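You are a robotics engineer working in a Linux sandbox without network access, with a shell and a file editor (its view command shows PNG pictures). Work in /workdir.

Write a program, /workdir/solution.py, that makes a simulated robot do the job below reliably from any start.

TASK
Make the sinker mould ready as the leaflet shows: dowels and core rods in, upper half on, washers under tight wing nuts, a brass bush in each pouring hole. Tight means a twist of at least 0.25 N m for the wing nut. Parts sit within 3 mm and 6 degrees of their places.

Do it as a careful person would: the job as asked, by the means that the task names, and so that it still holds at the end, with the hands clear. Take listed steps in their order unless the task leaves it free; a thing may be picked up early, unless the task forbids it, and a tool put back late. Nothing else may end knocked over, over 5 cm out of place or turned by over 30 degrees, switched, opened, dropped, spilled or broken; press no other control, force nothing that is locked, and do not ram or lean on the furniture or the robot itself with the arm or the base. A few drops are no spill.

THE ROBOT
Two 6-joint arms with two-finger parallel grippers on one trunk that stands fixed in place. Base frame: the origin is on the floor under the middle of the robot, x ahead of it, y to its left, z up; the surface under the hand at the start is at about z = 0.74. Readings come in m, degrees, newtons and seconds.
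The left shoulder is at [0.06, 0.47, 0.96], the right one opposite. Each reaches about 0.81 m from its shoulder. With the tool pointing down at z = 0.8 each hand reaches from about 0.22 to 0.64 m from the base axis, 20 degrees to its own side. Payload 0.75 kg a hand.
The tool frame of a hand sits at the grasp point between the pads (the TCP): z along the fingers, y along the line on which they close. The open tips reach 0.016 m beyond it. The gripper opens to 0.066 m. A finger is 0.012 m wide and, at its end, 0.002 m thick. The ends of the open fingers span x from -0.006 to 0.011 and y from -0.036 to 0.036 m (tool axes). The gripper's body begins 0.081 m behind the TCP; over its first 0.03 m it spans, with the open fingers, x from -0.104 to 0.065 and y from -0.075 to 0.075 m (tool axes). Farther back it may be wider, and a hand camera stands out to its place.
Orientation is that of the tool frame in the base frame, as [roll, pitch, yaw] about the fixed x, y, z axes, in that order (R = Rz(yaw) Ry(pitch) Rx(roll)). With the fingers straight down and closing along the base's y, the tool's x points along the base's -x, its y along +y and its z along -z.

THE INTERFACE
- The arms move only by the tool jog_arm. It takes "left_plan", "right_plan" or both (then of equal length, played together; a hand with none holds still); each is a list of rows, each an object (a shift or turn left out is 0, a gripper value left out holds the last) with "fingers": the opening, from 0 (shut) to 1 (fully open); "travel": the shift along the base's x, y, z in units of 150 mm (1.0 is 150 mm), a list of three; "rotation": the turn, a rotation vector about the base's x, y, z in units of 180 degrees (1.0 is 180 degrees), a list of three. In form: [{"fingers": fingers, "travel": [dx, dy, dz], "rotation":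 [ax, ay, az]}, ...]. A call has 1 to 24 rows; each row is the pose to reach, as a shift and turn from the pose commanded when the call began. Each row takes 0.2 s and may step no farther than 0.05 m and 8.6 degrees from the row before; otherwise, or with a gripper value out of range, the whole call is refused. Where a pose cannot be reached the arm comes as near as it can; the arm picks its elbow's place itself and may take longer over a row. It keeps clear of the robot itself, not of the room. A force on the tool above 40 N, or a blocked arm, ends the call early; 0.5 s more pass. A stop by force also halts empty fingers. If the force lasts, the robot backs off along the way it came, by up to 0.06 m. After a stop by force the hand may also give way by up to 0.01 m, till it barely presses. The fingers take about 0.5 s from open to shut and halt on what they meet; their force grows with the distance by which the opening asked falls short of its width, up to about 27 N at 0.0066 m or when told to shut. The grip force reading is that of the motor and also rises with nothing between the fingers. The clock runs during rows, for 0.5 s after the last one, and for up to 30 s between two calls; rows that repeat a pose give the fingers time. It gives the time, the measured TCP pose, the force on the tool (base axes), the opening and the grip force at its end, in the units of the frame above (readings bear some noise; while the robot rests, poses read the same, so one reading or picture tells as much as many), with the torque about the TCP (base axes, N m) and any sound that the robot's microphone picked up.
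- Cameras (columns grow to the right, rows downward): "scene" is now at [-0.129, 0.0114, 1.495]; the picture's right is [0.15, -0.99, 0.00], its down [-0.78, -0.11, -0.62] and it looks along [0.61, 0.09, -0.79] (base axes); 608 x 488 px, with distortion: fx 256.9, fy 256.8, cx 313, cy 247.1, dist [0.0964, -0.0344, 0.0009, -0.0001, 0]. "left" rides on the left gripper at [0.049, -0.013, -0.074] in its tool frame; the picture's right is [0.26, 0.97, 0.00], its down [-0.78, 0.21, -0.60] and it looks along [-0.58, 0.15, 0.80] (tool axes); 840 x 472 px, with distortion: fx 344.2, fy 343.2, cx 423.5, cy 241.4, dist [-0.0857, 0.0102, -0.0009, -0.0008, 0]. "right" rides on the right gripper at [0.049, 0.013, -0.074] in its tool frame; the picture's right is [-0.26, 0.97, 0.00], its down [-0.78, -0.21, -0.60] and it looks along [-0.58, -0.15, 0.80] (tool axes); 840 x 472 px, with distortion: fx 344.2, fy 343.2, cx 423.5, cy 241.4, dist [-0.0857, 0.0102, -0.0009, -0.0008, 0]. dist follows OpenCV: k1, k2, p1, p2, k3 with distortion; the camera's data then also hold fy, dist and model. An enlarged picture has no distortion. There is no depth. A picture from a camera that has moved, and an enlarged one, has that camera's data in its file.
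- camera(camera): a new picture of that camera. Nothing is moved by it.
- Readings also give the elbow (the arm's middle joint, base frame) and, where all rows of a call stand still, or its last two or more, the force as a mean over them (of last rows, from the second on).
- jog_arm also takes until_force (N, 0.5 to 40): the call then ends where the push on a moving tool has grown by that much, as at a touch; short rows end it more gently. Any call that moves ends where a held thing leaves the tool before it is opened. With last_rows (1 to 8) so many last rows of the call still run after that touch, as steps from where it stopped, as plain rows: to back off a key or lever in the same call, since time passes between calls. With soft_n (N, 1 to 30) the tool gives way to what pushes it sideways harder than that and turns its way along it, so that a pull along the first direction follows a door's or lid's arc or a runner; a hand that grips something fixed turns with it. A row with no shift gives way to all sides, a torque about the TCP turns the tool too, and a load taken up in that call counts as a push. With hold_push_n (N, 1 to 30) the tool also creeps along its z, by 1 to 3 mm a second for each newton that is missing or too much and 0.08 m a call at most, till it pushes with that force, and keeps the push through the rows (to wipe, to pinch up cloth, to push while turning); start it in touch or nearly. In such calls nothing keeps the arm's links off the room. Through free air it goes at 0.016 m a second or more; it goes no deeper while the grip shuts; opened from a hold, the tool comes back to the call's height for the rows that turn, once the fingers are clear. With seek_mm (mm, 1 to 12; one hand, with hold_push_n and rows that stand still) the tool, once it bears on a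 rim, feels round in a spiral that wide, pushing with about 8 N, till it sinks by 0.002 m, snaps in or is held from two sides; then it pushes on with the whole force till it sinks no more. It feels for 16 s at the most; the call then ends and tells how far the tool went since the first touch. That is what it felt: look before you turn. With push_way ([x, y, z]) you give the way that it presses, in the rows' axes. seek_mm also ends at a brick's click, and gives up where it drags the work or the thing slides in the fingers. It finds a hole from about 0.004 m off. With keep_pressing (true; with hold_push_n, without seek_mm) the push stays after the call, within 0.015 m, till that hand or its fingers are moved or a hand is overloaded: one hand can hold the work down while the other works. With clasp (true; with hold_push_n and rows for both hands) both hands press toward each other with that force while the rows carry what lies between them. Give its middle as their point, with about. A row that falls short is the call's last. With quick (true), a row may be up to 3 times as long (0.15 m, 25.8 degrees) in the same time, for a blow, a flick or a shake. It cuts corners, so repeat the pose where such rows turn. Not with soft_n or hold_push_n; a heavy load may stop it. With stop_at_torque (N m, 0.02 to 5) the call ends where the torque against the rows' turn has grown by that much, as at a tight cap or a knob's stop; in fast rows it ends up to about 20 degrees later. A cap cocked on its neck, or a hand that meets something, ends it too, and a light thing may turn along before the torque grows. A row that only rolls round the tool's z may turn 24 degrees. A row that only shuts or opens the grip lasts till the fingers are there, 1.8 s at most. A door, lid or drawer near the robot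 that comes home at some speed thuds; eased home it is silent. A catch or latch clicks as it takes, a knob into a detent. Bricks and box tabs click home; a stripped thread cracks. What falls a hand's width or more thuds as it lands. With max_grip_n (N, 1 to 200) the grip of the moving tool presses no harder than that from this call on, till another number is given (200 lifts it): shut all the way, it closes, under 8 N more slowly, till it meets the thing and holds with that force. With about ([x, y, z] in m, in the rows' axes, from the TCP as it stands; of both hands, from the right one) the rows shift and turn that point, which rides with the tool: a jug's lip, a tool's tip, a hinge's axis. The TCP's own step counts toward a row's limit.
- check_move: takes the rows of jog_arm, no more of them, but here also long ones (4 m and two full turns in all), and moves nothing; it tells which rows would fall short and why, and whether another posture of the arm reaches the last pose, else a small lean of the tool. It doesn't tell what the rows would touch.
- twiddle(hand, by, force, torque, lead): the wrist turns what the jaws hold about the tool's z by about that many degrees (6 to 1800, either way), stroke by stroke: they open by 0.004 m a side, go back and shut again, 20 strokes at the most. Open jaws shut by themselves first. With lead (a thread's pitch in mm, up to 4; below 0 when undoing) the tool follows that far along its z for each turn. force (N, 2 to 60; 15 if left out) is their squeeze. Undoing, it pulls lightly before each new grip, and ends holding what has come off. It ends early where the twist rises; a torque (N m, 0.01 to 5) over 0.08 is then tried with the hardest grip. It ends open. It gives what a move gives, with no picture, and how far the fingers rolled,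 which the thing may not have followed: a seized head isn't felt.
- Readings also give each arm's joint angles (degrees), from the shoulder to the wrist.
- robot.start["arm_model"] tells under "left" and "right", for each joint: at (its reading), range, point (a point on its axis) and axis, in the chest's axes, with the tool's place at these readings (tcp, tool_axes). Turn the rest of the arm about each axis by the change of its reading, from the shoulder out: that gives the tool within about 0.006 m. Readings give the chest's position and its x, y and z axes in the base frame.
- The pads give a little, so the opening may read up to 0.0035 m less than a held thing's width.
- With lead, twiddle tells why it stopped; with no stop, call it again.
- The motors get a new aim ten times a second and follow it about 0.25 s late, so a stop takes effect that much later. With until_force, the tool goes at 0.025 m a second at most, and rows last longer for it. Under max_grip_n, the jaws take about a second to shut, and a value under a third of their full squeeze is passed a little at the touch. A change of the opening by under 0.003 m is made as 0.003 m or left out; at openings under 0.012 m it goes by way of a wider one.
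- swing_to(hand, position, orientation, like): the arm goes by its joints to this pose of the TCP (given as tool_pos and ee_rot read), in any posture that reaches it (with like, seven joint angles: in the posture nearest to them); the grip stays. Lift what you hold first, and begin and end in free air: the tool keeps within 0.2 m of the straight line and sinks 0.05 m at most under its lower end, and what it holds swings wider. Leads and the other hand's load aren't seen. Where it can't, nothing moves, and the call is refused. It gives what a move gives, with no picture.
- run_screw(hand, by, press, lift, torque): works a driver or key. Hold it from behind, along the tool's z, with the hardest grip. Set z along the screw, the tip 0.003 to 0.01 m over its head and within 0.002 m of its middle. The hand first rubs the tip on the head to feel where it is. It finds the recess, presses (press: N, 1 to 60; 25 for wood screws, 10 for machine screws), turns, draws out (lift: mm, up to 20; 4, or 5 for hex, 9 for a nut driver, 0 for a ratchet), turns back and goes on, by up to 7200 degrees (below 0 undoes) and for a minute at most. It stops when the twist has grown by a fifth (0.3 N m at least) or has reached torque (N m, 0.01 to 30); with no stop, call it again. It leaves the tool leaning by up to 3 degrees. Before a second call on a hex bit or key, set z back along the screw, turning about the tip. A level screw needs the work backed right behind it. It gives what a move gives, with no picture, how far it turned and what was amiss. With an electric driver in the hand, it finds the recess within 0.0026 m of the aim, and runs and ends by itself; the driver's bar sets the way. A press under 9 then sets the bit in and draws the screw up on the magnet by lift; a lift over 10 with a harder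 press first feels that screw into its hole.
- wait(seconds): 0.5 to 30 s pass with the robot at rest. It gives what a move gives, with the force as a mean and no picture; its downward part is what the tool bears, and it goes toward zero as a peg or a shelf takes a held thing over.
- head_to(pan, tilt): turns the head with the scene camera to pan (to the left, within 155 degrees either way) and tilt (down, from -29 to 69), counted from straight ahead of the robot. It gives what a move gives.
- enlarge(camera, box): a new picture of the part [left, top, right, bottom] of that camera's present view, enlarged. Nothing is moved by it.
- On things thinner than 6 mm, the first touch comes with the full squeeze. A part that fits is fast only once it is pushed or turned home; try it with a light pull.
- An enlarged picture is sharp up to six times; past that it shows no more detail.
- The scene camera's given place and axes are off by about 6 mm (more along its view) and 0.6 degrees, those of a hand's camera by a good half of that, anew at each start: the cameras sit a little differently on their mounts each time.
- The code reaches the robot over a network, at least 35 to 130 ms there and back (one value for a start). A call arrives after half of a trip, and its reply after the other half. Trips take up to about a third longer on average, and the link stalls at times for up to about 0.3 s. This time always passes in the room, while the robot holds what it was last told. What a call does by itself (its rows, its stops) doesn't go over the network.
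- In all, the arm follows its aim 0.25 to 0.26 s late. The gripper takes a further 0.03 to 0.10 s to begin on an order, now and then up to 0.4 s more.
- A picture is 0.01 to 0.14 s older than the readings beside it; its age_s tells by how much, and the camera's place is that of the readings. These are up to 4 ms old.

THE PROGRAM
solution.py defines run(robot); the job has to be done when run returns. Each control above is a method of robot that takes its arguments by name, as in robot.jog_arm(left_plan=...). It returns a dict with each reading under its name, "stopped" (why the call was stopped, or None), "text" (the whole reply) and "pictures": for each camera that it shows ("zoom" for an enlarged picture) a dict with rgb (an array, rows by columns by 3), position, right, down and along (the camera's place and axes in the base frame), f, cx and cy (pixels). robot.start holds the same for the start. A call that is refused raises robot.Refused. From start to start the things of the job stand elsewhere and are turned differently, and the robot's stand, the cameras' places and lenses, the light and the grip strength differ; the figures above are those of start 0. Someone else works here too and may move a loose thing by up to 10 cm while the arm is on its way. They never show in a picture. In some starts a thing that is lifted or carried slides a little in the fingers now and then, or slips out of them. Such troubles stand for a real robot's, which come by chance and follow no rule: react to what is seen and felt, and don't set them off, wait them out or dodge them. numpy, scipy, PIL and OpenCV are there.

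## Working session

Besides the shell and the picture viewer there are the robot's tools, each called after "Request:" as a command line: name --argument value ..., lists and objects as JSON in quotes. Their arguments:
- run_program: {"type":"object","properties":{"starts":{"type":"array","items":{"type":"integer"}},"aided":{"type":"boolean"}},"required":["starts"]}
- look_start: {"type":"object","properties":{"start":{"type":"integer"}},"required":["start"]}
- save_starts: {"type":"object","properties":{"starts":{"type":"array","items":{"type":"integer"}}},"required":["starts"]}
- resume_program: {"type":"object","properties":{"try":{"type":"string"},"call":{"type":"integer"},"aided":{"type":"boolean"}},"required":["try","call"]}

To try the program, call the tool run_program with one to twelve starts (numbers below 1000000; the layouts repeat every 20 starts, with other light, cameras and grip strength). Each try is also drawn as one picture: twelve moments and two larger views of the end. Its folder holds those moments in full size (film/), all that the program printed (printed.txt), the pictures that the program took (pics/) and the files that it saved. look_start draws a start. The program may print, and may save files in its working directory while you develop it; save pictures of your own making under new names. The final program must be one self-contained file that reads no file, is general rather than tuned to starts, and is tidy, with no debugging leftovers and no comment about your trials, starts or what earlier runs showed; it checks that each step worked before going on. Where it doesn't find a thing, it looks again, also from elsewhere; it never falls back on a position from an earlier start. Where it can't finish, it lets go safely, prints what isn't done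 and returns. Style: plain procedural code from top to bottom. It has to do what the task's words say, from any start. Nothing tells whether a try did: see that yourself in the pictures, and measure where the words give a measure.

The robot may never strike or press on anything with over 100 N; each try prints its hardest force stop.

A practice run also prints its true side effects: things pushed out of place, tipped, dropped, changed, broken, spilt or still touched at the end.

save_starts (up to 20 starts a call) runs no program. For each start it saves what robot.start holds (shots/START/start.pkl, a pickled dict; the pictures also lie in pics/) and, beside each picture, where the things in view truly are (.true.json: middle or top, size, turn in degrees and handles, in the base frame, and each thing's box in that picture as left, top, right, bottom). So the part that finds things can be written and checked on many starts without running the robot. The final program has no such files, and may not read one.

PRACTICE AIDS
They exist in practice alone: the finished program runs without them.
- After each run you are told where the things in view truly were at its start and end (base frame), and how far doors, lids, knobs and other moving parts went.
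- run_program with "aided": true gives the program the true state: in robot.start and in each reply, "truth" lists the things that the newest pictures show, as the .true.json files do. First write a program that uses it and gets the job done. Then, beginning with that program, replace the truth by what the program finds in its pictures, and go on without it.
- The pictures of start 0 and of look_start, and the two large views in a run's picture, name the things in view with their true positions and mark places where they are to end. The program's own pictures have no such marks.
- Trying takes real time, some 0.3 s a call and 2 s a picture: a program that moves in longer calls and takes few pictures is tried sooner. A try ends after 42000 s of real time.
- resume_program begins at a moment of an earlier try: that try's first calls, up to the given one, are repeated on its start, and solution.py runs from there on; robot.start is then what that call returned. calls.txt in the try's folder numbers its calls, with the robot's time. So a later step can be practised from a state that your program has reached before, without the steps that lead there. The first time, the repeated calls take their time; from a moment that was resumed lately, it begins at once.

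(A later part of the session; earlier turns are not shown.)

```bash
cd /workdir; cat src/p4_*.py
```

```text
# ---------------------------------------------------------------- edges in pictures

def camera_pose(picture):
    axes = Rotation.from_matrix(np.c_[picture["right"], picture["down"], picture["along"]]).as_matrix()
    return pose(picture["position"], axes)


def contrast(slope, level):
    """How strong a change of colour is; a change of brightness alone, as at a shadow, counts less."""
    change = slope / (level + 20)
    bright = change.mean(-1, keepdims=True)
    return np.sqrt(bright[..., 0] ** 2 + 4 * ((change - bright) ** 2).sum(-1))


def make_view(picture, camera):
    """An enlarged picture, which has no distortion, made ready for fitting."""
    image = picture["rgb"].astype(np.float32)
    view = Record(camera=camera, read=camera_pose(picture), f=picture["f"], edges=None, colours=None, screens=[],
                  centre=np.array([picture["cx"], picture["cy"]]), size=np.array(image.shape[1::-1]),
                  smooth=cv2.GaussianBlur(image, (0, 0), 0.9), level=cv2.GaussianBlur(image, (0, 0), 5))
    few = view.smooth[::4]
    view.grain = 2 * np.median(contrast((few[:, 2:] - few[:, :-2]) / 2, view.level[::4, 1:-1]))
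    return view


def project(view, points):
    """The pixels and depths of points."""
    local = apply(inverse(view.T), points)
    depth = local[..., 2:]
    return local[..., :2] / np.maximum(depth, 0.005) * view.f + view.centre, depth[..., 0]


def within(view, pixels, border):
    return (pixels > border).all(-1) & (pixels < view.size - 1 - border).all(-1)


def pixel_slopes(view, points, origin):
    """How the pixels of points change with a nudge of their body about origin."""
    x, y, z = apply(inverse(view.T), points).T
    shift = np.stack([np.c_[1 / z, 0 * z, -x / z ** 2], np.c_[0 * z, 1 / z, -y / z ** 2]], 1) * view.f @ view.T[:3, :3].T
    return np.concatenate([shift, np.cross((points - origin)[:, None], shift)], 2)


def hidden_by(form, T, points, eye, margin):
    """Which points a form at T, grown by margin, hides from the eye."""
    back = inverse(T)
    points, eye = apply(back, points), apply(back, eye)
    rays = eye - points
    ways = unit(rays)

    def passing(middle, radius):
        to = middle - eye
        return np.flatnonzero(to @ to - (ways @ to) ** 2 < (radius + 2 * abs(margin)) ** 2)

    hidden = np.zeros(len(points), bool)
    for solid in form.solids if len(passing(form.middle, form.radius)) else ():
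        near = passing(solid["middle"], solid["radius"])
        room = solid["offsets"] + margin - points[near] @ solid["normals"].T
        speed = rays[near] @ solid["normals"].T
        t = room / np.where(np.abs(speed) < 1e-9, 1e-9, speed)
        hidden[near] |= np.where(speed <= -1e-9, t, 0).max(1, initial=0) < np.where(speed > -1e-9, t, 1).min(1, initial=1)
    return hidden


def in_sight(view, points, blockers):
    pixels, depth = project(view, points)
    keep = (depth > 0.015) & within(view, pixels, 4)
    for form, T, margin in blockers:
        if keep.any():
            keep[keep] = ~hidden_by(form, T, points[keep], view.T[:3, 3], margin)
    return keep


def outline(view, form, T, blockers):
    """The edge points of a form that a view shows: their trust, places, pixels and normals in the picture."""
    way = unit(apply(inverse(T), view.T[:3, 3]) - form.point)
    a, b = (form.n1 * way).sum(1), (form.n2 * way).sum(1)
    index = np.flatnonzero((a * b < 0) | (form.sharp & (np.maximum(a, b) > 0.12)))
    index = index[in_sight(view, apply(T, form.point[index]), [(form, T, -0.2 * MM)] + blockers)]
    points = apply(T, form.point[index])
    pixels = project(view, points)[0]
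    along = project(view, points + 0.1 * MM * form.tangent[index] @ T[:3, :3].T)[0] - pixels
    return form.trust[index], points, pixels, unit(along[:, ::-1] * [1, -1])


def sample(image, pixels):
    pixels = pixels.astype(np.float32)
    return cv2.remap(image, pixels[..., 0], pixels[..., 1], cv2.INTER_LINEAR, borderMode=cv2.BORDER_REPLICATE)


def nearest_edges(view, pixels, normals, blur):
    """For each pixel, how far along its normal the picture has an edge within about blur, and how surely (0 to 1)."""
    reach = int(3 * blur + 1)
    line = pixels[:, None] + np.arange(-reach - 2, reach + 3)[None, :, None] * normals[:, None]
    side = 1.5 * normals[:, None, ::-1] * [1, -1]
    colour = sum(sample(view.smooth, line + k * side) for k in (-1, 0, 1)) / 3
    strength = contrast((colour[:, 2:] - colour[:, :-2]) / 2, sample(view.level, pixels[:, None]))
    left, here, right = strength[:, :-2], strength[:, 1:-1], strength[:, 2:]
    peak = (here > left) & (here >= right)
    offset = np.arange(-reach, reach + 1) + 0.5 * (left - right) / np.minimum(left - 2 * here + right, -1e-9) * peak
    above = np.maximum(here - view.grain, 0)
    weight = peak * above / (above + 0.03) * np.exp(-offset ** 2 / (2 * blur ** 2))
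    total = weight.sum(1)
    return (weight * offset).sum(1) / (total + 1e-9), total / (total + 0.15)


def edge_maps(view, blur):
    """For eight directions of the normal, how near each pixel of the halved picture is to such an edge."""
    if view.edges is None:
        small, level = cv2.pyrDown(view.smooth), cv2.pyrDown(view.level)
        du, dv = cv2.Sobel(small, -1, 1, 0) / 8, cv2.Sobel(small, -1, 0, 1) / 8
        s = np.stack([contrast(np.cos(a) * du + np.sin(a) * dv, level) for a in np.arange(8) * np.pi / 8], -1)
        above = np.maximum(s - s.mean(-1, keepdims=True) - 0.5 * view.grain, 0)
        view.edges = {0: (above / (above + 0.015)).astype(np.float32)}
    level = max(1, int(round(2 * np.log2(blur))))
    if level not in view.edges:
        view.edges[level] = np.dstack([cv2.GaussianBlur(view.edges[0][..., k:k + 4], (0, 0), 2 ** (level / 2 - 1))
                                       for k in (0, 4)])
    return view.edges[level]


def edge_score(maps, pixels, normals, trust):
    way = np.round(np.arctan2(normals[..., 1], normals[..., 0]) / (np.pi / 8)).astype(int) % 8
    at = np.clip(np.round(pixels / 2).astype(int), 0, np.array(maps.shape[1::-1]) - 1)
    return maps[at[..., 1], at[..., 0], way] @ trust / trust.sum()


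def search(view, trust, pixels, normals, slopes, spread):
    """The nudge, drawn from the covariance spread, that lays an outline best on the picture's edges."""
    dice = np.random.default_rng(0)
    pick = dice.permutation(len(pixels))[:300]
    trust, pixels, normals = trust[pick], pixels[pick].astype(np.float32), normals[pick]
    root = np.linalg.cholesky(spread + 1e-14 * np.eye(6))
    moves = (slopes[pick] @ root).astype(np.float32)
    scale = np.sqrt((moves ** 2).sum((1, 2)).mean())
    count = int(np.clip(80 * scale, 500, 3000))
    tries, width = dice.normal(size=(count, 6)) * dice.uniform(0.2, 1.3, (count, 1)), 1.0
    while True:
        moved = pixels + np.tensordot(tries.astype(np.float32), moves, (1, 2))
        score = edge_score(edge_maps(view, max(1.5, 0.25 * width * scale)), moved, normals, trust)
        best = tries[np.argsort(-score * (1 - 0.004 * (tries ** 2).sum(1)))[:count // 100 + 10]]
        if width * scale < 2.5:
            return root @ best[0]
        width *= 0.6
        tries = np.vstack([best, np.repeat(best, 30, 0) + 0.5 * width * dice.normal(size=(30 * len(best), 6))])


def fit(view, form, T, spread, blockers, d=None):
    """Lays a form, believed at T with the covariance spread, on a view, beginning at the nudge d if one is given.

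    Gives the nudge, what the edges tell of it as an information matrix and vector, the share of the outline
    that lies on edges and the outline's weight; or None where too little of the form is in sight.
    """
    trust, points, pixels, normals = outline(view, form, T if d is None else nudge(T, d), blockers)
    if trust.sum() < 10:
        return None
    if d is None:
        slopes = pixel_slopes(view, points, T[:3, 3])
        across = np.einsum("ni,nij->nj", normals, slopes)
        vague = np.sqrt(((across @ spread) * across).sum(1).mean()) > 1.8
        d = search(view, trust, pixels, normals, slopes, spread) if vague else np.zeros(6)
    for blur in (2.6, 2, 1.5, 1.2, 1.2):
        placed = nudge(T, d)
        trust, points, pixels, normals = outline(view, form, placed, blockers)
        if trust.sum() < 8:
            return None
        offset, sure = nearest_edges(view, pixels, normals, blur)
        across = np.einsum("ni,nij->nj", normals, pixel_slopes(view, points, placed[:3, 3]))
        weighed = across.T * trust * sure / (2 * blur ** 2)
        H = weighed @ across
        g = weighed @ offset + H @ d
        d = spread @ np.linalg.solve(np.eye(6) + H @ spread, g)
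    return Record(d=d, H=H, g=g, support=trust @ sure / trust.sum(), weight=trust.sum(), T=nudge(T, d))


# ---------------------------------------------------------------- the filter

def place_of(job, thing):
    """A thing's pose on the bench; one that is held is kept in the axes of its tool."""
    return tool_of(job, thing.hand) @ thing.T if thing.hand else thing.T


def believe(job, thing, T, spread, hand=None):
    thing.T, thing.hand = T, hand
    job.P[thing.slot] = job.P[:, thing.slot] = 0
    job.P[thing.slot, thing.slot] = spread


def shake(job, thing, shift, angle):
    """Allows for a thing having moved by some millimetres and degrees; what is heavy stays flat on the bench."""
    flat = np.array([1, 1, 0, 0, 0, 1]) if thing.kind in FITTINGS else 1
    job.P[thing.slot, thing.slot] += doubt(shift, angle) * flat


def known(job, *kinds):
    return [thing for thing in job.things if thing.T is not None and (not kinds or thing.kind in kinds)]


def fingers_of(job, hand):
    half = job.arms[hand].opening / 2
    return [Record(kind=kind, T=pose(side * half * EY), hand=hand, slot=None)
            for kind, side in (("finger -", -1), ("finger +", 1))]


def aim_view(job, view):
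    """Sets a view's pose to where its camera truly is."""
    if view.camera == "scene":
        view.T = nudge(view.read, job.error[SCENE])
    else:
        view.T = tool_of(job, view.camera) @ nudge(job.arms[view.camera].mount, job.error[MOUNT[view.camera]])


def relative_sway(job, view, thing):
    """How errors of the state nudge a thing against the camera of a view."""
    point = place_of(job, thing)[:3, 3]
    M = tool_sway(job, thing.hand, point) if thing.hand else np.zeros((6, len(job.P)))
    if thing.slot:
        M[:, thing.slot] = both(tool_of(job, thing.hand)[:3, :3]) if thing.hand else np.eye(6)
    if view.camera == "scene":
        M[:, SCENE] = -lever(view.T[:3, 3], point)
    else:
        M -= tool_sway(job, view.camera, point)
        M[:, MOUNT[view.camera]] = -lever(view.T[:3, 3], point) @ both(tool_of(job, view.camera)[:3, :3])
    if thing.kind in ROUND:
        axis = place_of(job, thing)[:3, 2]
        M[3:] -= np.outer(axis, axis @ M[3:])
    return M


def learn(job, M, spread, H, g):
    """Takes in information (H, g) about the nudge M @ state, whose covariance before it was spread."""
    gain = job.P @ M.T @ np.linalg.inv(np.eye(6) + H @ spread)
    change = gain @ g
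    job.P -= gain @ H @ M @ job.P
    job.P = (job.P + job.P.T) / 2
    job.error += change[:FIRST_THING]
    for thing in known(job):
        thing.T = nudge(thing.T, change[thing.slot])


def blockers_for(job, view, thing):
    fingers = fingers_of(job, view.camera) if view.camera in HANDS else []
    others = [other for other in known(job) + fingers if other is not thing and (other.slot or other.kind != thing.kind)]
    return view.screens + [(FORMS[other.kind], place_of(job, other), (-0.2 if other.kind in LARGE else 0.7) * MM)
                           for other in others]


def model_doubt(view, thing, T):
    """What a wire model's own faults and a blurred outline leave open, however many edges agree."""
    radius = FORMS[thing.kind].radius
    ray = T[:3, 3] - view.T[:3, 3]
    spread = doubt(0.12, 0.15 / (radius / MM) / DEG)
    spread[:3, :3] += np.outer(ray, ray) * (0.22 * MM / radius) ** 2
    return spread


def sight(job, view, thing, d=None, least=0):
    """Fits a thing in a view, and learns from it if the picture bears the fit out."""
    aim_view(job, view)
    T, M = place_of(job, thing), relative_sway(job, view, thing)
    spread = M @ job.P @ M.T + model_doubt(view, thing, T)
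    blockers = blockers_for(job, view, thing)
    found = fit(view, FORMS[thing.kind], T, spread, blockers, d)
    if found:
        found.good = found.support > least and borne_out(job, view, thing.kind, found, blockers)
        if found.good:
            learn(job, M, spread, found.H, found.g)
    return found


def rough_shift(job, view, anchor):
    """The nudge of the anchor by which all that is well known falls on the edges of a badly aimed view."""
    aim_view(job, view)
    sure = [thing for thing in known(job) if not thing.hand]
    lines = [outline(view, FORMS[thing.kind], thing.T, blockers_for(job, view, thing)) for thing in sure]
    trust, points, pixels, normals = (np.concatenate(column) for column in zip(*lines))
    M = relative_sway(job, view, anchor)
    return search(view, trust, pixels, normals, pixel_slopes(view, points, anchor.T[:3, 3]), M @ job.P @ M.T)


def hand_view(job, hand):
    picture = job.robot.enlarge(camera=hand, box=[120, 0, 720, 337])["pictures"]["zoom"]
    view = make_view(picture, hand)
    note_posture(job, hand, view.read @ inverse(job.arms[hand].mount))
    return view


def look(job, hand, besides=None, rough=False):
    """Takes a picture with a hand's camera, learns from the large things in it and gives the view."""
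    view = hand_view(job, hand)
    if job.arms[hand].held is None:
        for finger in fingers_of(job, hand):
            sight(job, view, finger)
    aim_view(job, view)
    things = [thing for thing in known(job, *LARGE) if not thing.hand and thing is not besides]
    weights = [outline(view, FORMS[thing.kind], place_of(job, thing), [])[0].sum() for thing in things]
    for rank, i in enumerate(np.argsort(weights)[::-1]):
        if weights[i] > 30:
            sight(job, view, things[i], rough_shift(job, view, things[i]) if rough and not rank else None)
    return view


def follow_up(job, view, thing, slight, great):
    """Finds a thing again that may have moved slightly or, if that fits poorly, more (millimetres and degrees)."""
    for moved, least in ((slight, 0.7), (great, 0)):
        shake(job, thing, *moved)
        found = sight(job, view, thing, least=least)
        if found and found.good:
            return found
    return None
```

```bash
cd /workdir; cat src/p5_*.py
```

```text
# ---------------------------------------------------------------- finding things

# Hues as the logarithms of red and blue over green, counted from the bench's own green.
COLOURS = ("bench", "wood", "dim", "grey", "dark", "orange", "brass", "gaudy", "taken")
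BENCH, WOOD, DIM, GREY, DARK, TAKEN = 0, 1, 2, 3, 4, 8
HUES = {"bench": [(0, 0)], "wood": [(0.38, -0.18), (0.43, -0.28)], "grey": [(0.13, 0.07), (0.22, 0.11)],
        "orange": [(0.6, -0.4), (0.72, -0.65)], "brass": [(0.3, -0.7), (0.47, -0.68), (0.6, -1), (0.7, -1.5)],
        "gaudy": [(1.2, 0), (-0.4, 0.7)]}
# How well each colour of a pixel speaks for a face of the given colour. Dim is shadow, or metal that mirrors the ground.
LIKENESS = {"wood": (-1, 1, 0, -0.3, -0.2, 0, 0, 0, 0),
            "grey": (-1, -0.6, 0.25, 1, 0.3, -1, -1, 0, -0.5),
            "dark": (-1, -1, 0.35, 0.1, 1, -1, -1, -1, -0.5),
            "orange": (-1, -0.7, -0.5, -1, -0.5, 1, -0.3, 0, -0.5),
            "brass": (-1, -0.8, -0.4, -1, -0.2, -0.2, 1, -1, -0.5),
            "red": (0, 0, 0, -3, 0, 0, 0, 8, 0)}
# The ways a thing may lie, as its turn about x in degrees.
RESTS = {"rod": (90,), "bush": (0, 180, 90, 40), "dowel": (0, 90), "nut": (90, 0, 180)}


def colours_of(job, view):
    """The index in COLOURS of each pixel."""
    if view.colours is None:
        logs = np.log(view.smooth + 4)
        if view.camera not in job.green:
            few = logs[::8, ::8].reshape(-1, 3)
            few = few[few[:, 1] > 3.7]
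            redness = few[:, 0] - few[:, 1]
            job.green[view.camera] = np.median(few[redness < np.percentile(redness, 8) + 0.06], 0)
        logs -= job.green[view.camera]
        red, blue = logs[..., 0] - logs[..., 1], logs[..., 2] - logs[..., 1]
        nearest, view.colours = np.full(red.shape, np.inf, np.float32), np.zeros(red.shape, np.uint8)
        for name, hues in HUES.items():
            for r, b in hues:
                distance = (red - r) ** 2 + (blue - b) ** 2
                view.colours[distance < nearest] = COLOURS.index(name)
                nearest = np.minimum(nearest, distance)
        stride = 4 if view.camera == "scene" else 8
        few = cv2.medianBlur(view.smooth[::stride, ::stride, 1].astype(np.uint8), 17)
        shade = np.log((view.smooth[..., 1] + 4) / (cv2.resize(few, tuple(view.size)) + np.float32(4)))
        ground, level = view.colours <= WOOD, logs[..., 1]
        view.colours[ground & (shade < -0.28)] = DIM
        view.colours[ground & (shade < -0.7) & (level < -0.7) | (view.colours == GREY) & (level < -0.45)] = DARK
    return view.colours


def paint(canvas, pixels, value):
    cv2.fillConvexPoly(canvas, cv2.convexHull(np.round(pixels * 16).astype(np.int32)), value, shift=4)


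def blank(view, canvas, form, T, value):
    """Paints over a form in a picture of the view's size."""
    for solid in form.solids:
        pixels, depth = project(view, apply(T, solid["corners"]))
        if depth.min() > 0.005:
            paint(canvas, pixels, value)


def faces_of(form):
    return list(dict.fromkeys(solid["colour"] for solid in form.solids if solid["colour"]))


def silhouette(view, form, T, stride):
    """A mask for each of the form's colours and one for a ring round it, and their corner in the thinned picture."""
    pixels = project(view, apply(T, form.corners))[0] / stride
    corner = np.floor(pixels.min(0)).astype(int) - 4
    canvas = np.zeros(np.ceil(pixels.max(0) - corner + 5).astype(int)[::-1], np.uint8)
    faces = faces_of(form)
    for solid in form.solids:
        if solid["colour"]:
            paint(canvas, project(view, apply(T, solid["corners"]))[0] / stride - corner, faces.index(solid["colour"]) + 1)
    ring = cv2.dilate(canvas, np.ones((9, 9))) > cv2.dilate(canvas, np.ones((3, 3))) * 9
    return np.dstack([canvas == i + 1 for i in range(len(faces))] + [ring]).astype(np.float32), corner


def likeness_table(form):
    """For each colour of a pixel, what it counts in each mask of a silhouette."""
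    rows = [LIKENESS[face] for face in faces_of(form)]
    return np.array(rows + [-1.0 * (np.array(rows[0]) == 1)], np.float32).T


def cut(image, corner, size, fill):
    return cv2.warpAffine(image, np.c_[np.eye(2), -corner], tuple(size), flags=cv2.INTER_NEAREST, borderValue=fill)


def colour_match(job, view, form, T, blockers):
    """How well the colours of what is in sight of a form are right, from -1 to 1."""
    if project(view, apply(T, form.corners))[1].min() < 0.02:
        return 0
    masks, corner = silhouette(view, form, T, 1)
    size = np.array(masks.shape[1::-1])
    window = Record(T=view.T, f=view.f, centre=view.centre - corner)
    patch = cut(colours_of(job, view), corner, size, 255)
    for other, place, _ in blockers:
        if other in (FORMS["finger -"], FORMS["finger +"]):
            blank(window, patch, other, place, 255)
    seen = patch < 255
    return (masks[seen][:, :-1] * likeness_table(form)[patch[seen], :-1]).sum() / (masks[seen][:, :-1].sum() + 20)


def borne_out(job, view, kind, found, blockers):
    if found.support < 0.42:
        return False
    return kind not in PARTS or kind in LARGE or colour_match(job, view, FORMS[kind], found.T, blockers) > 0.2


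def point_at(view, pixel, height):
    """The point of a pixel's ray at the given height."""
    ray = view.T[:3, :3] @ np.r_[(pixel - view.centre) / view.f, 1]
    return view.T[:3, 3] + ray * (height - view.T[2, 3]) / min(ray[2], -0.05)


def floor_under(job, point):
    """The height of the bench or of the board at a point."""
    boards = [apply(inverse(thing.T), point) for thing in known(job, "nut board", "rod board")]
    return TABLE + BOARD_TOP * MM * any((np.abs(p[:2]) < FORMS["nut board"].corners.max(0)[:2]).all() for p in boards)


def standing(job, view, kind, pixel, R):
    """The pose with the turn R and its origin on the ray of a pixel at which a thing stands on bench or board."""
    height = -(FORMS[kind].corners @ R[2]).min()
    floor = TABLE if kind in FITTINGS else floor_under(job, point_at(view, pixel, TABLE + BOARD_TOP * MM + height))
    return pose(point_at(view, pixel, floor + height), R)


def guesses(job, view, colours, kind, pixel):
    """The poses near a pixel that explain the colours best, each unlike the others, with their scores."""
    form, table = FORMS[kind], likeness_table(FORMS[kind])
    radius = form.radius * view.f / project(view, point_at(view, pixel, TABLE + 0.02))[1]
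    stride = max(1, round(radius / 28))
    at, found = np.round(pixel / stride).astype(int), []
    colours = np.ascontiguousarray(colours[::stride, ::stride])
    for rest in RESTS.get(kind, (0,)):
        count = 1 if kind in ROUND and rest % 180 == 0 else min(72, int(1600 * form.radius))
        for yaw in np.arange(count) * 2 * np.pi / count:
            R = (spin(2, yaw) @ spin(0, rest * DEG))[:3, :3]
            masks, corner = silhouette(view, form, standing(job, view, kind, pixel, R), stride)
            size = np.array(masks.shape[1::-1])
            scores = cv2.matchTemplate(table[cut(colours, at - size + 1, 2 * size - 1, TAKEN)], masks, cv2.TM_CCORR)
            _, score, _, shift = cv2.minMaxLoc(scores * masks[::-1, ::-1].max(-1))
            T = standing(job, view, kind, pixel + (at - size + 1 + shift - corner) * stride, R)
            found.append((score, score / masks[..., :-1].sum(), T))
    kept = []
    found.sort(key=lambda guess: -guess[0])
    for score, share, T in found:
        if share > 0.15 and score > 0.6 * found[0][0]:
            if all(np.linalg.norm(gap(T, other)[3:]) > 0.6 for _, other in kept):
                kept.append((score, T))
    return [(score / kept[0][0], T) for score, T in kept[:5]]


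def first_doubt(view, kind, T):
    """What is open about a guess: mostly how high along its ray it lies and how it leans."""
    if kind in FITTINGS:
        return doubt(np.array([6, 6, 0.01]), np.array([0.01, 0.01, 3]))
    ray = unit(T[:3, 3] - view.T[:3, 3])
    spread = doubt(*{"upper": (4, np.array([5, 5, 3])), "rod": (2, np.array([12, 12, 5]))}.get(kind, (1.5, 8)))
    spread[:3, :3] += np.outer(ray, ray) * (6 * MM) ** 2
    if kind == "rod":
        spread = lever(apply(T, [0, 0, -29 * MM]), T[:3, 3]) @ spread @ lever(apply(T, [0, 0, -29 * MM]), T[:3, 3]).T
    return spread


def best_guess(job, view, colours, thing, pixel):
    """The best fit of a thing near a pixel, or None."""
    form, blockers, fits = FORMS[thing.kind], blockers_for(job, view, thing), []
    for share, T in guesses(job, view, colours, thing.kind, pixel):
        spread = first_doubt(view, thing.kind, T)
        found = fit(view, form, T, spread, blockers)
        if found:
            found.match = colour_match(job, view, form, found.T, blockers)
            found.worth = found.support + 0.5 * share + 0.3 * found.match - 0.005 * found.d @ np.linalg.solve(spread, found.d)
            found.ground = ground_share(view, colours, form, found.T)
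            found.kind, found.guess, found.spread = thing.kind, T, spread
            fits.append(found)
    return max(fits, key=lambda found: found.worth, default=None)


def take_guess(job, view, thing, found):
    """Enters a fresh find in the filter, tied to the camera that saw it."""
    believe(job, thing, found.guess, found.spread)
    M = -relative_sway(job, view, thing)
    M[:, thing.slot] = 0
    M[[2, 3, 4] if thing.kind in FITTINGS else [2]] = 0
    job.P[thing.slot] += M @ job.P
    job.P[:, thing.slot] += job.P @ M.T
    sight(job, view, thing, found.d)


def free_colours(job, view, besides=None):
    """The colours of a view with the fingers and the known things but the boards painted over."""
    colours = colours_of(job, view).copy()
    taken = np.zeros_like(colours)
    for thing in known(job) + (fingers_of(job, view.camera) if view.camera in HANDS else []):
        if thing is not besides and "board" not in thing.kind and (not thing.hand or thing.hand == view.camera):
            blank(view, taken, FORMS[thing.kind], place_of(job, thing), 1)
    colours[cv2.dilate(taken, np.ones((3, 3))) > 0] = TAKEN
    return colours


def blobs(job, view, colours, kind, count):
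    """The pixels where the colour of a kind stands out most from bench and boards, at about its size."""
    form = FORMS[kind]
    size = min(form.solids[0]["radius"], np.sort(np.ptp(form.solids[0]["corners"], axis=0))[1] * 0.8)
    size *= 0.6 * view.f / project(view, point_at(view, view.size / 2, TABLE))[1]
    stride = max(1, int(size / 3))

    def mean(image, width):
        small = cv2.blur(image.astype(np.float32), (stride, stride))[::stride, ::stride]
        return cv2.GaussianBlur(small, (0, 0), width * size / stride)

    key = np.maximum(likeness_table(form)[:, :2 if kind == "base" else 1].max(1), 0)[colours]
    level = mean(key, 1) - mean(key, 2.5)
    ground = mean(colours <= DIM, 2.5) / (mean(colours != TAKEN, 2.5) - mean(key == 1, 2.5) * (kind in ("rod", "upper")) + 0.01)
    peaks = np.argwhere((level == cv2.dilate(level, np.ones((7, 7)))) & (level > 0.06) & (ground > (0.65 if kind == "rod" else 0.45)))
    pixels = []
    for peak in peaks[np.argsort(-level[tuple(peaks.T)])]:
        pixel = peak[::-1] * float(stride)
        x, y, _ = point_at(view, pixel, TABLE + 0.01)
        if job.front - 0.005 < x < 0.74 and abs(y) < 0.68 and all(np.linalg.norm(pixel - other) > (3.5 if kind == "rod" else 2) * size for other in pixels):
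            pixels.append(pixel)
    return pixels[:count]


def ground_share(view, colours, form, T):
    """The share of bench and board in the picture just round a form."""
    masks, corner = silhouette(view, form, T, 2)
    patch = cut(colours[::2, ::2], corner, masks.shape[1::-1], TAKEN)[masks[..., -1] > 0]
    return (patch <= DIM).sum() / ((patch != TAKEN).sum() + 1)


def convincing(found):
    return found.support > 0.45 and found.match > 0.25 and found.ground > 0.5


def discover(job, view):
    """Finds in a view the things whose place is not known, large ones first."""
    for kinds in (("base",), ("nut board", "rod board"), ("upper",), ("rod", "bush"), ("washer", "nut", "dowel")):
        missing = {kind: [thing for thing in job.things if thing.kind == kind and thing.T is None] for kind in kinds}
        aim_view(job, view)
        colours = free_colours(job, view)
        fits = [best_guess(job, view, colours, things[0], pixel) for kind, things in missing.items() if things
                for pixel in blobs(job, view, colours, kind, len(things) + (2 if kind in FITTINGS else 7))]
        for found in sorted(filter(None, fits), key=lambda found: -found.support - 0.3 * found.match):
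            apart = 0.1 if found.kind in FITTINGS else 0.015
            others = [thing.T for thing in known(job, *kinds) if not thing.hand]
            alone = all(np.linalg.norm(found.T[:3, 3] - T[:3, 3]) > apart for T in others)
            if missing[found.kind] and alone and convincing(found):
                take_guess(job, view, missing[found.kind].pop(), found)


def identify(job, view, thing):
    """Settles from a close view how a part lies at or near its believed place; tells whether it is there."""
    aim_view(job, view)
    colours, place = free_colours(job, view, thing), thing.T[:3, 3]
    pixels = [project(view, place)[0]] + blobs(job, view, colours, thing.kind, 2)
    fits = [best_guess(job, view, colours, thing, pixel) for pixel in pixels
            if np.linalg.norm(point_at(view, pixel, place[2]) - place) < 0.06]
    fits = [found for found in fits if found and convincing(found)]
    if fits:
        take_guess(job, view, thing, max(fits, key=lambda found: found.worth - 3 * np.linalg.norm(found.T[:3, 3] - place)))
    return bool(fits)


def scene_picture(job, point):
    """The sharpest picture that the scene camera gives round a point."""
    middle = project(job.wide, np.array(point))[0]
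    return job.robot.enlarge(camera="scene", box=[*(middle - (51, 41)), *(middle + (51, 41))])["pictures"]["zoom"]


def glance(job, point):
    """The scene camera's view of a point with the hands where they are."""
    view = make_view(scene_picture(job, point), "scene")
    for hand in HANDS:
        view.screens.append((FORMS["gripper"], tool_of(job, hand), 0))
        view.screens += [(FORMS[finger.kind], place_of(job, finger), 2 * MM) for finger in fingers_of(job, hand)]
    return view


def scene_view(job):
    """Joins enlarged pictures of the scene camera into one sharp view of the whole bench."""
    plain = job.robot.camera(camera="scene")["pictures"]["scene"]
    wide = job.wide = Record(T=camera_pose(plain), f=plain["f"], centre=np.array([plain["cx"], plain["cy"]]))
    tiles = [scene_picture(job, (x, y, TABLE)) for x in (0.37, 0.6) for y in (0.52, 0.26, 0, -0.26, -0.52)]
    f = tiles[-1]["f"]
    frame = project(wide, np.array([(0.21, 0.7, TABLE), (0.21, -0.7, TABLE), (0.85, 0, TABLE)]))[0]
    frame = (frame - wide.centre) * f / wide.f
    centre = -frame.min(0)
    image = np.zeros((*np.ptp(frame, axis=0).astype(int)[::-1], 3), np.uint8)
    for tile in [plain] + tiles:
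        k = f / tile["f"]
        warp = np.c_[k * np.eye(2), centre - k * np.array([tile["cx"], tile["cy"]])]
        cv2.warpAffine(tile["rgb"], warp, image.shape[1::-1], image, cv2.INTER_LINEAR, cv2.BORDER_TRANSPARENT)
    return make_view(dict(plain, rgb=image, f=f, cx=centre[0], cy=centre[1]), "scene")
```

```bash
cd /workdir; cat src/p6_*.py
```

```text
# ---------------------------------------------------------------- room and grips

CELL, MAP_CORNER, MAP_SIZE = 2 * MM, np.array([0.1, -0.8]), np.array([400, 826])
MAP_POINTS = np.stack(np.meshgrid(*[np.arange(n) * CELL for n in MAP_SIZE], indexing="ij"), -1) + MAP_CORNER
FULL_OPENING = 66 * MM
PLAYS = np.array([10, 7, 4.5]) * MM
TIP = np.array([3.1, 0, 16.7]) * MM
WORKING_REACH = 0.592
SET_DOWN_COST = 5


def cells_of(points):
    x, y = (np.clip(((points[..., i] - MAP_CORNER[i]) / CELL + 0.5).astype(int), 0, MAP_SIZE[i] - 1) for i in (0, 1))
    return x * MAP_SIZE[1] + y


def disc(radius):
    return cv2.getStructuringElement(cv2.MORPH_ELLIPSE, (2 * radius + 1, 2 * radius + 1))


def front_edge(job, view):
    """How far ahead the bench begins."""
    aim_view(job, view)
    rows = MAP_POINTS[55:200, 160:640:8]
    green = sample(colours_of(job, view), project(view, np.dstack([rows, 0 * rows[..., 0] + TABLE]))[0].round()) == BENCH
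    return rows[np.argmax(green.mean(1) > 0.4), 0, 0]


def chart_clutter(job, view):
    """Maps the height of whatever large stands on the bench and is no part of the job, taken to be as deep as high."""
    colours = colours_of(job, view)
    foreign = ((colours == WOOD) | (colours > DIM)).astype(np.uint8)
    for thing in known(job):
        blank(view, foreign, FORMS[thing.kind], place_of(job, thing), 0)
    foreign = cv2.morphologyEx(cv2.morphologyEx(foreign, cv2.MORPH_CLOSE, disc(1)), cv2.MORPH_OPEN, disc(12))
    points = MAP_POINTS[::2, ::2]
    covered, heights = points[..., 0] > job.front + 0.01, np.full(points.shape[:2], TABLE, np.float32)
    for level in np.arange(0, 0.7, 0.014):
        covered &= sample(foreign, project(view, np.dstack([points, 0 * heights + TABLE + level]))[0].round()) > 0
        heights += covered * 0.55 * 0.014
    heights = cv2.morphologyEx(heights, cv2.MORPH_CLOSE, np.ones((1, 21)))
    job.clutter = cv2.resize(heights, tuple(MAP_SIZE[::-1]), interpolation=cv2.INTER_NEAREST)
    job.clutter[MAP_POINTS[..., 0] < job.front] = TABLE - 2 * MM


def relief(job, things):
    """The height of the clutter and of the given things over each cell."""
    heights = job.clutter.copy()
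    for thing in things:
        for solid in FORMS[thing.kind].solids:
            corners = apply(thing.T, solid["corners"])[:, :2] - MAP_CORNER
            window = tuple(slice(max(0, int(a / CELL)), int(b / CELL) + 2) for a, b in zip(corners.min(0), corners.max(0)))
            normals = solid["normals"] @ thing.T[:3, :3].T
            room = solid["offsets"] + normals @ thing.T[:3, 3] - MAP_POINTS[window] @ normals[:, :2].T
            room += 0.6 * MM * np.linalg.norm(normals[:, :2], axis=1)
            up = normals[:, 2] > -1e-6
            top = (room[..., up] / np.maximum(normals[up, 2], 1e-6)).min(-1)
            bottom = (room[..., ~up] / normals[~up, 2]).max(-1)
            heights[window] = np.maximum(heights[window], np.where(top > bottom, top, 0))
    return heights


def room_of(job, *besides):
    """The relief of all that is not held, as it is and widened for finger tips, fingers and the gripper's body."""
    heights = relief(job, [thing for thing in known(job) if not thing.hand and thing not in besides])
    return Record(plain=heights, **{name: cv2.dilate(heights, disc(radius)).ravel()
                                    for name, radius in (("tips", 1), ("fingers", 2), ("body", 5))})


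def hand_points(opening):
    """Points on the finger tips, on the rest of the fingers and on the gripper's body, in the tool's axes."""
    def slices(levels, count):
        return np.array([(x, side * (opening / MM / 2 + y), z) for z in levels for side in (-1, 1)
                         for x in np.linspace(-1.75 - 0.38 * (16.7 - z), 8.1 + 0.26 * (16.7 - z), count)
                         for y in (0.1 * (16.7 - z), 1.7 + 0.41 * (16.7 - z))]) * MM

    body = [(x, y, z) for x, z in ((-17, -72), (19, -72), (-25, -100), (30, -100)) for y in range(-78, 79, 26)]
    body += [(x, y, z) for x, z in ((55, -71), (66, -82), (36, -85), (-104, -95), (-114, -120), (-84, -105), (-40, -87))
             for y in (-21, 0, 21)]
    body += [(x, y, -190) for x in (-40, 40) for y in (-40, 40)]
    return slices((16.7, 12, 7, 1), 3), slices((-6, -15, -25, -36, -48), 4), np.array(body) * MM


def headroom(heights, T, points):
    """How far the lowest of some points, carried by each of the poses T, stays over a relief."""
    moved = points.astype(np.float32) @ T[:, :3, :3].astype(np.float32).transpose(0, 2, 1) + T[:, None, :3, 3].astype(np.float32)
    return (moved[..., 2] - heights[cells_of(moved)]).min(1)


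def tip_room(heights, T, width, play):
    """How far the finger tips stay over a relief while they shut on a part from play beyond its width."""
    return headroom(heights, T, np.vstack([hand_points(width + play)[0], hand_points(width)[0]]))


def crowding(room, T, width, leeway=3 * MM):
    """What it costs to grip something of this width at the poses T; infinite where the hand has no room."""
    _, fingers, body = hand_points(width + PLAYS[0])
    space = headroom(room.body, T, body) / MM
    cost = np.where(space < 3, np.inf, np.maximum(12 - space, 0) / 4.5)
    free = np.flatnonzero(cost < np.inf)
    T = T[free]
    edge = np.vstack([hand_points(width + play)[0][:12] for play in (0, PLAYS[-1])])
    space = headroom(room.fingers, T, fingers) / MM
    cost[free] += np.where((space < -2) | (headroom(room.plain.ravel(), T, edge) < -leeway), np.inf, np.maximum(3 - space, 0))
    for heights, play, weight in ((room.tips, PLAYS[-1], 4), (room.tips, PLAYS[0], 1.5), (room.body, PLAYS[0], 0.4)):
        cost[free] += weight * np.clip((MM - tip_room(heights, T, width, play)) / (6 * MM), 0, 1)
    return cost


def strain(job, hand, T):
    """What the arm's posture costs with the tool at the poses T; infinite where it is out of reach."""
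    q, reach = readings_for(job, hand, T)
    spare = np.minimum(q - JOINT_LOW, JOINT_HIGH - q)
    cost = (np.maximum(reach - 0.54, 0) / 0.035) ** 2 + (np.arccos(np.clip(-T[:, 2, 2], -1, 1)) / (32 * DEG)) ** 2
    cost += (T[:, 2, 1] / 0.2) ** 2 + (np.maximum(35 * DEG - spare[:, 4], 0) / (20 * DEG)) ** 2 + 0.1 * np.abs(q[:, 5])
    return np.where((reach < WORKING_REACH) & (spare > 6 * DEG).all(1), cost, np.inf)


def make_grip(T, width, bite, seats=False, gentle=False):
    """A pinch of the origin of T, with the tips bite millimetres past it.

    A gentle grip is one on two points: it shuts only a little way and leaves no leeway for holding it higher.
    """
    return Record(T=T @ DOWN @ pose(bite * MM * EZ - TIP), width=width * MM, seats=seats,
                  shut=(width - 3) * MM * gentle, leeway=(0.3 if gentle else 3) * MM)


def grips_across(height, heading, width, bite, widest=180, seating=180, gentle=False):
    """Grips at a height on a part's axis, leaning from it by up to widest degrees, to seat it by up to seating."""
    return [make_grip(pose(height * MM * EZ) @ spin(2, heading * DEG) @ spin(1, lean * DEG), width, bite,
                      abs(lean) <= seating, gentle) for lean in range(-widest, widest + (widest < 180), 5)]


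def grips_along(height, width, bite, headings=(0,)):
    """Grips of a part by its ends, which serve to get it out of a corner."""
    return [make_grip(pose(height * MM * EZ) @ spin(2, heading * DEG) @ spin(0, side * DEG), width, bite)
            for heading in headings for side in (-90, 90)]


HUB_GRIP = make_grip(pose(np.array([-1.6, 0, -5.3]) * MM), 15.3, 1.5, seats=True)
GRIPS = {"dowel": grips_across(9, 0, 9.7, 1.5) + grips_along(0, 30, 2.5),
         "rod": grips_across(-27, 0, 12.2, 2.5) + grips_across(-4, 0, 3.6, 2, seating=-1)[::2],
         "bush": grips_across(4, 0, 21.6, 2.5) + grips_along(0, 22.2, 3),
         "washer": grips_across(0, 0, 21.8, 0.7, 35),
         "upper": grips_across(2.5, 0, 52, 1.5, 30) + grips_across(2.5, 180, 52, 1.5, 30),
         "nut": ([HUB_GRIP] + grips_across(-5.3, 0, 15.3, 1.5, 35, seating=-1)
                 + grips_across(4.8, 90, 38.4, 4.5, seating=-1, gentle=True)
                 + grips_along(-5.3, 9.4, 4, range(-30, 31, 10)))}
# The turns about its axis that leave a part as it was.
ALIKE = {kind: spin(2, np.arange(0, 360, step) * DEG)
         for kind, step in dict(dowel=10, bush=10, washer=10, rod=90, nut=180, upper=360).items()}
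# A rod that lies rolled a little may be pinched askew.
ASKEW = dict(ALIKE, rod=(ALIKE["rod"][:, None] @ spin(2, np.array([0, -10, 10, -20, 20]) * DEG)).reshape(-1, 4, 4))


def grip_costs(job, room, places, turns, grips):
    """For each place of a part, each hand and each grip: the cost at the best of some turns, and that turn."""
    parts = np.array(places)[:, None] @ turns
    costs = np.full((len(places), 2, len(grips), len(turns)), np.inf)
    for g, grip in enumerate(grips):
        upward = parts[:, :, 2, :3] @ grip.T[:3, :3]
        place, turned = np.nonzero((upward[..., 2] < -np.cos(58 * DEG)) & (np.abs(upward[..., 1]) < np.sin(24 * DEG)))
        T = parts[place, turned] @ grip.T
        cost = np.array([strain(job, hand, T) for hand in HANDS])
        some = np.flatnonzero(cost.min(0) < np.inf)
        if len(some):
            cost[:, some] += crowding(room, T[some], grip.width, grip.leeway)
        costs[place, :, g, turned] = cost.T
    return costs.min(-1), costs.argmin(-1)


def parking_places(job, room, kind, barred=None):
    """Poses in which a part can be set down on flat free ground, clear of the barred cells."""
    form, places, dice = FORMS[kind], [], job.dice
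    high = cv2.dilate(room.plain if barred is None else room.plain + barred, disc(5)).ravel()
    low = cv2.erode(room.plain, disc(2)).ravel()
    spots = MAP_POINTS[::5, ::5].reshape(-1, 2)
    far = np.array([np.linalg.norm(spots - SHOULDER[hand][:2], axis=1) for hand in HANDS])
    spots = spots[np.argsort(far.max(0) + dice.uniform(0, 0.25, len(spots)) + (far.min(0) > 0.6) + (spots[:, 0] < job.front))]
    for rest in dict(rod=(90,), upper=(0,), washer=(0,)).get(kind, (0, 90)):
        yaws = [0] if kind in ROUND and not rest else np.arange(0, 360, 30)
        for yaw in yaws:
            T = spin(2, yaw * DEG) @ spin(0, rest * DEG)
            steps = [np.linspace(a, b, int((b - a) / (6 * MM)) + 2) for a, b in zip(form.corners.min(0), form.corners.max(0))]
            foot = np.unique(apply(T, np.stack(np.meshgrid(*steps), -1).reshape(-1, 3))[:, :2].round(4), axis=0)
            cells = cells_of(spots[:1500, None] + foot)
            floor = low[cells].min(1)
            flat = np.flatnonzero((high[cells].max(1) < floor + MM) & (np.abs(floor - TABLE - 6 * MM) < 7 * MM))
            flat = np.r_[flat[:12], dice.permutation(flat[12:])[:12]] if len(yaws) > 1 else flat[:400:3]
            places += [pose([*spots[i], floor[i] - apply(T, form.corners)[:, 2].min()]) @ T for i in flat]
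    return places


def plan_route(job, kind, seats, barred=None):
    """The places on the way of a part, what is left to do from each, and what each grip costs from then on.

    Without seats, the way ends at any parking place.
    """
    room = room_of(job)
    places = seats + parking_places(job, room, kind, barred)
    if not places:
        raise Trouble(f"no free place for a {kind}")
    costs = grip_costs(job, room, places, ALIKE[kind], GRIPS[kind])[0]
    costs[:len(seats), :, [not grip.seats for grip in GRIPS[kind]]] = np.inf
    left = np.where(np.arange(len(places)) < (len(seats) or len(places)), 0, np.inf)
    for _ in range(5):
        onward = (costs + left[:, None, None]).min(0)
        left = np.minimum(left, (costs + onward).min((1, 2)) + SET_DOWN_COST)
    return Record(places=places, seats=len(seats), left=left, onward=onward)


def best_move(job, thing, route):
    """The hand and grip with which a part is best picked up for a route."""
    costs, turns = grip_costs(job, room_of(job, thing), [thing.T], ASKEW[thing.kind], GRIPS[thing.kind])
    total = costs[0] + route.onward
    at = np.unravel_index(total.argmin(), total.shape)
    return Record(thing=thing, cost=total[at], effort=costs[0][at], hand=HANDS[at[0]], grip=GRIPS[thing.kind][at[1]],
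                  turn=ASKEW[thing.kind][turns[0][at]])


def best_place(job, move, route):
    """Where on its route a part is best put, as it now sits in the hand: the place's index and the part's turn."""
    held = Record(T=inverse(move.thing.T), width=move.grip.width, leeway=3 * MM)
    costs, turns = grip_costs(job, room_of(job), route.places, ALIKE[move.thing.kind], [held])
    side = HANDS.index(move.hand)
    total = costs[:, side, 0] + route.left
    total[:route.seats] += 0 if move.grip.seats else np.inf
    if total.min() == np.inf:
        raise Trouble(f"no way to put the {move.thing.kind} down")
    return total.argmin(), ALIKE[move.thing.kind][turns[total.argmin(), side, 0]]


# ---------------------------------------------------------------- bringing the mould within reach

DRAG_X = 103 * MM
TRAIL = 0.27


def on_base(states, x, y):
    """Where a point of the base (metres) lies for states given as x, y and yaw."""
    c, s = np.cos(states[..., 2]), np.sin(states[..., 2])
    return np.stack([states[..., 0] + c * x - s * y, states[..., 1] + s * x + c * y], -1)


def awkwardness(job, states):
    """How hard the mould is to work on: above all, a hand has to stand upright over each stud."""
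    def far(hand, x):
        return np.linalg.norm(on_base(states, x * MM, BLOCK_Y * MM) - SHOULDER[hand][:2], axis=-1)

    cost = sum((np.maximum(np.minimum(far("left", x), far("right", x)) - 0.55, 0) / 0.012) ** 2 for x in STUD_X)
    cost += (np.maximum(job.front - plate_outline(states)[..., 0].min(-1), 0) / 0.015) ** 2
    cost += sum((np.maximum(far("left", x) - 0.57, 0) / 0.06) ** 2 for x in CAVITY_X[::2])
    return cost + sum((np.maximum(far("right", x) - 0.57, 0) / 0.08) ** 2 for x in (DOWEL_X[0], 0, 0, DOWEL_X[1]))


def drag_grips(end):
    """Tool poses in the base's axes with the fingers on the sides of its block, at one of its ends."""
    return np.array([pose([end * DRAG_X, BLOCK_Y * MM, (17 + abs(roll) / 6) * MM]) @ spin(0, roll * DEG)
                     @ spin(1, lean * DEG) @ spin(2, flip) @ DOWN @ pose(-TIP)
                     for roll in (0, -11, 11) for lean in range(-40, 41, 10) for flip in (0, np.pi)])


def plate_outline(states):
    x, y = np.linspace(-0.13, 0.13, 14), np.linspace(-0.055, 0.055, 7)
    return on_base(states[..., None, :], np.r_[x, x, 0 * y - 0.13, 0 * y + 0.13], np.r_[0 * x - 0.055, 0 * x + 0.055, y, y])


def free_distance(heights):
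    return cv2.distanceTransform((heights < TABLE + MM).astype(np.uint8), cv2.DIST_L2, 3).ravel() * CELL


def pulled(state, end, shifts):
    """The states that the base passes through when one end is led along each of some shifts, in centimetre steps."""
    held, yaw, trace = on_base(state, end * DRAG_X, BLOCK_Y * MM), np.full(len(shifts), state[2]), []
    for step in range(1, 17):
        yaw = yaw + end * (np.cos(yaw) * shifts[:, 1] - np.sin(yaw) * shifts[:, 0]) / TRAIL
        trace.append(np.c_[on_base(np.c_[held + step * shifts, yaw], -end * DRAG_X, -BLOCK_Y * MM), yaw])
    return np.array(trace)


def plan_drags(job):
    """The strokes that bring the base, drawn like a trailer by one end or the other, to a better place."""
    others = [thing for thing in known(job) if thing is not job.base]
    fixed = free_distance(relief(job, [thing for thing in others if thing.kind in FITTINGS]))
    loose, room = free_distance(relief(job, others)), room_of(job)
    start = np.r_[job.base.T[:2, 3], yaw_of(job.base.T)]
    least = min(7 * MM, fixed[cells_of(plate_outline(start))].min())
    shifts = 0.01 * np.c_[np.cos(np.arange(24) * np.pi / 12), np.sin(np.arange(24) * np.pi / 12)]
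    grips = {end: drag_grips(end) for end in (-1, 1)}
    beam, best = [(0, start, [])], (awkwardness(job, start), [])
    for depth in range(6):
        ahead = []
        for (spent, state, strokes), end, hand in product(beam, grips, HANDS):
            tools = pose([*state[:2], TABLE]) @ spin(2, state[2]) @ grips[end]
            effort = strain(job, hand, tools) + (0 if depth else crowding(room, tools, FULL_OPENING - PLAYS[-1]))
            if effort.min() == np.inf:
                continue
            grip, trace = grips[end][effort.argmin()], pulled(state, end, shifts)
            rim, wrist = plate_outline(trace), on_base(trace, *apply(grip, -WRIST_TO_TCP * EZ)[:2])
            barred = (fixed[cells_of(rim)].min(-1) < least) | (rim[..., 0].min(-1) < job.front - 0.045)
            barred |= np.linalg.norm(wrist - SHOULDER[hand][:2], axis=-1) > WORKING_REACH
            cost = np.cumsum(np.where(barred, np.inf, 0.02) + 0.4 * (loose[cells_of(rim)].min(-1) < least), 0)
            cost += spent + 0.8 + 0.15 * effort.min()
            ahead += [(cost[step, i], trace[step, i], strokes, hand, end, grip, trace[:step + 1, i])
                      for step, i in np.argwhere(cost < np.inf) if step]
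        if not ahead:
            break
        states = np.array([way[1] for way in ahead])
        worth = np.array([way[0] for way in ahead]) + awkwardness(job, states)
        order = np.argsort(worth)
        order = order[np.sort(np.unique(np.round(states[order] / [0.02, 0.02, 0.12]), axis=0, return_index=True)[1])]
        beam = [(spent, state, strokes + [Record(hand=hand, end=end, grip=grip, states=trace)])
                for spent, state, strokes, hand, end, grip, trace in (ahead[i] for i in order[:60])]
        best = min(best, (worth[order[0]], beam[0][2]), key=lambda way: way[0])
    return best[1]
```

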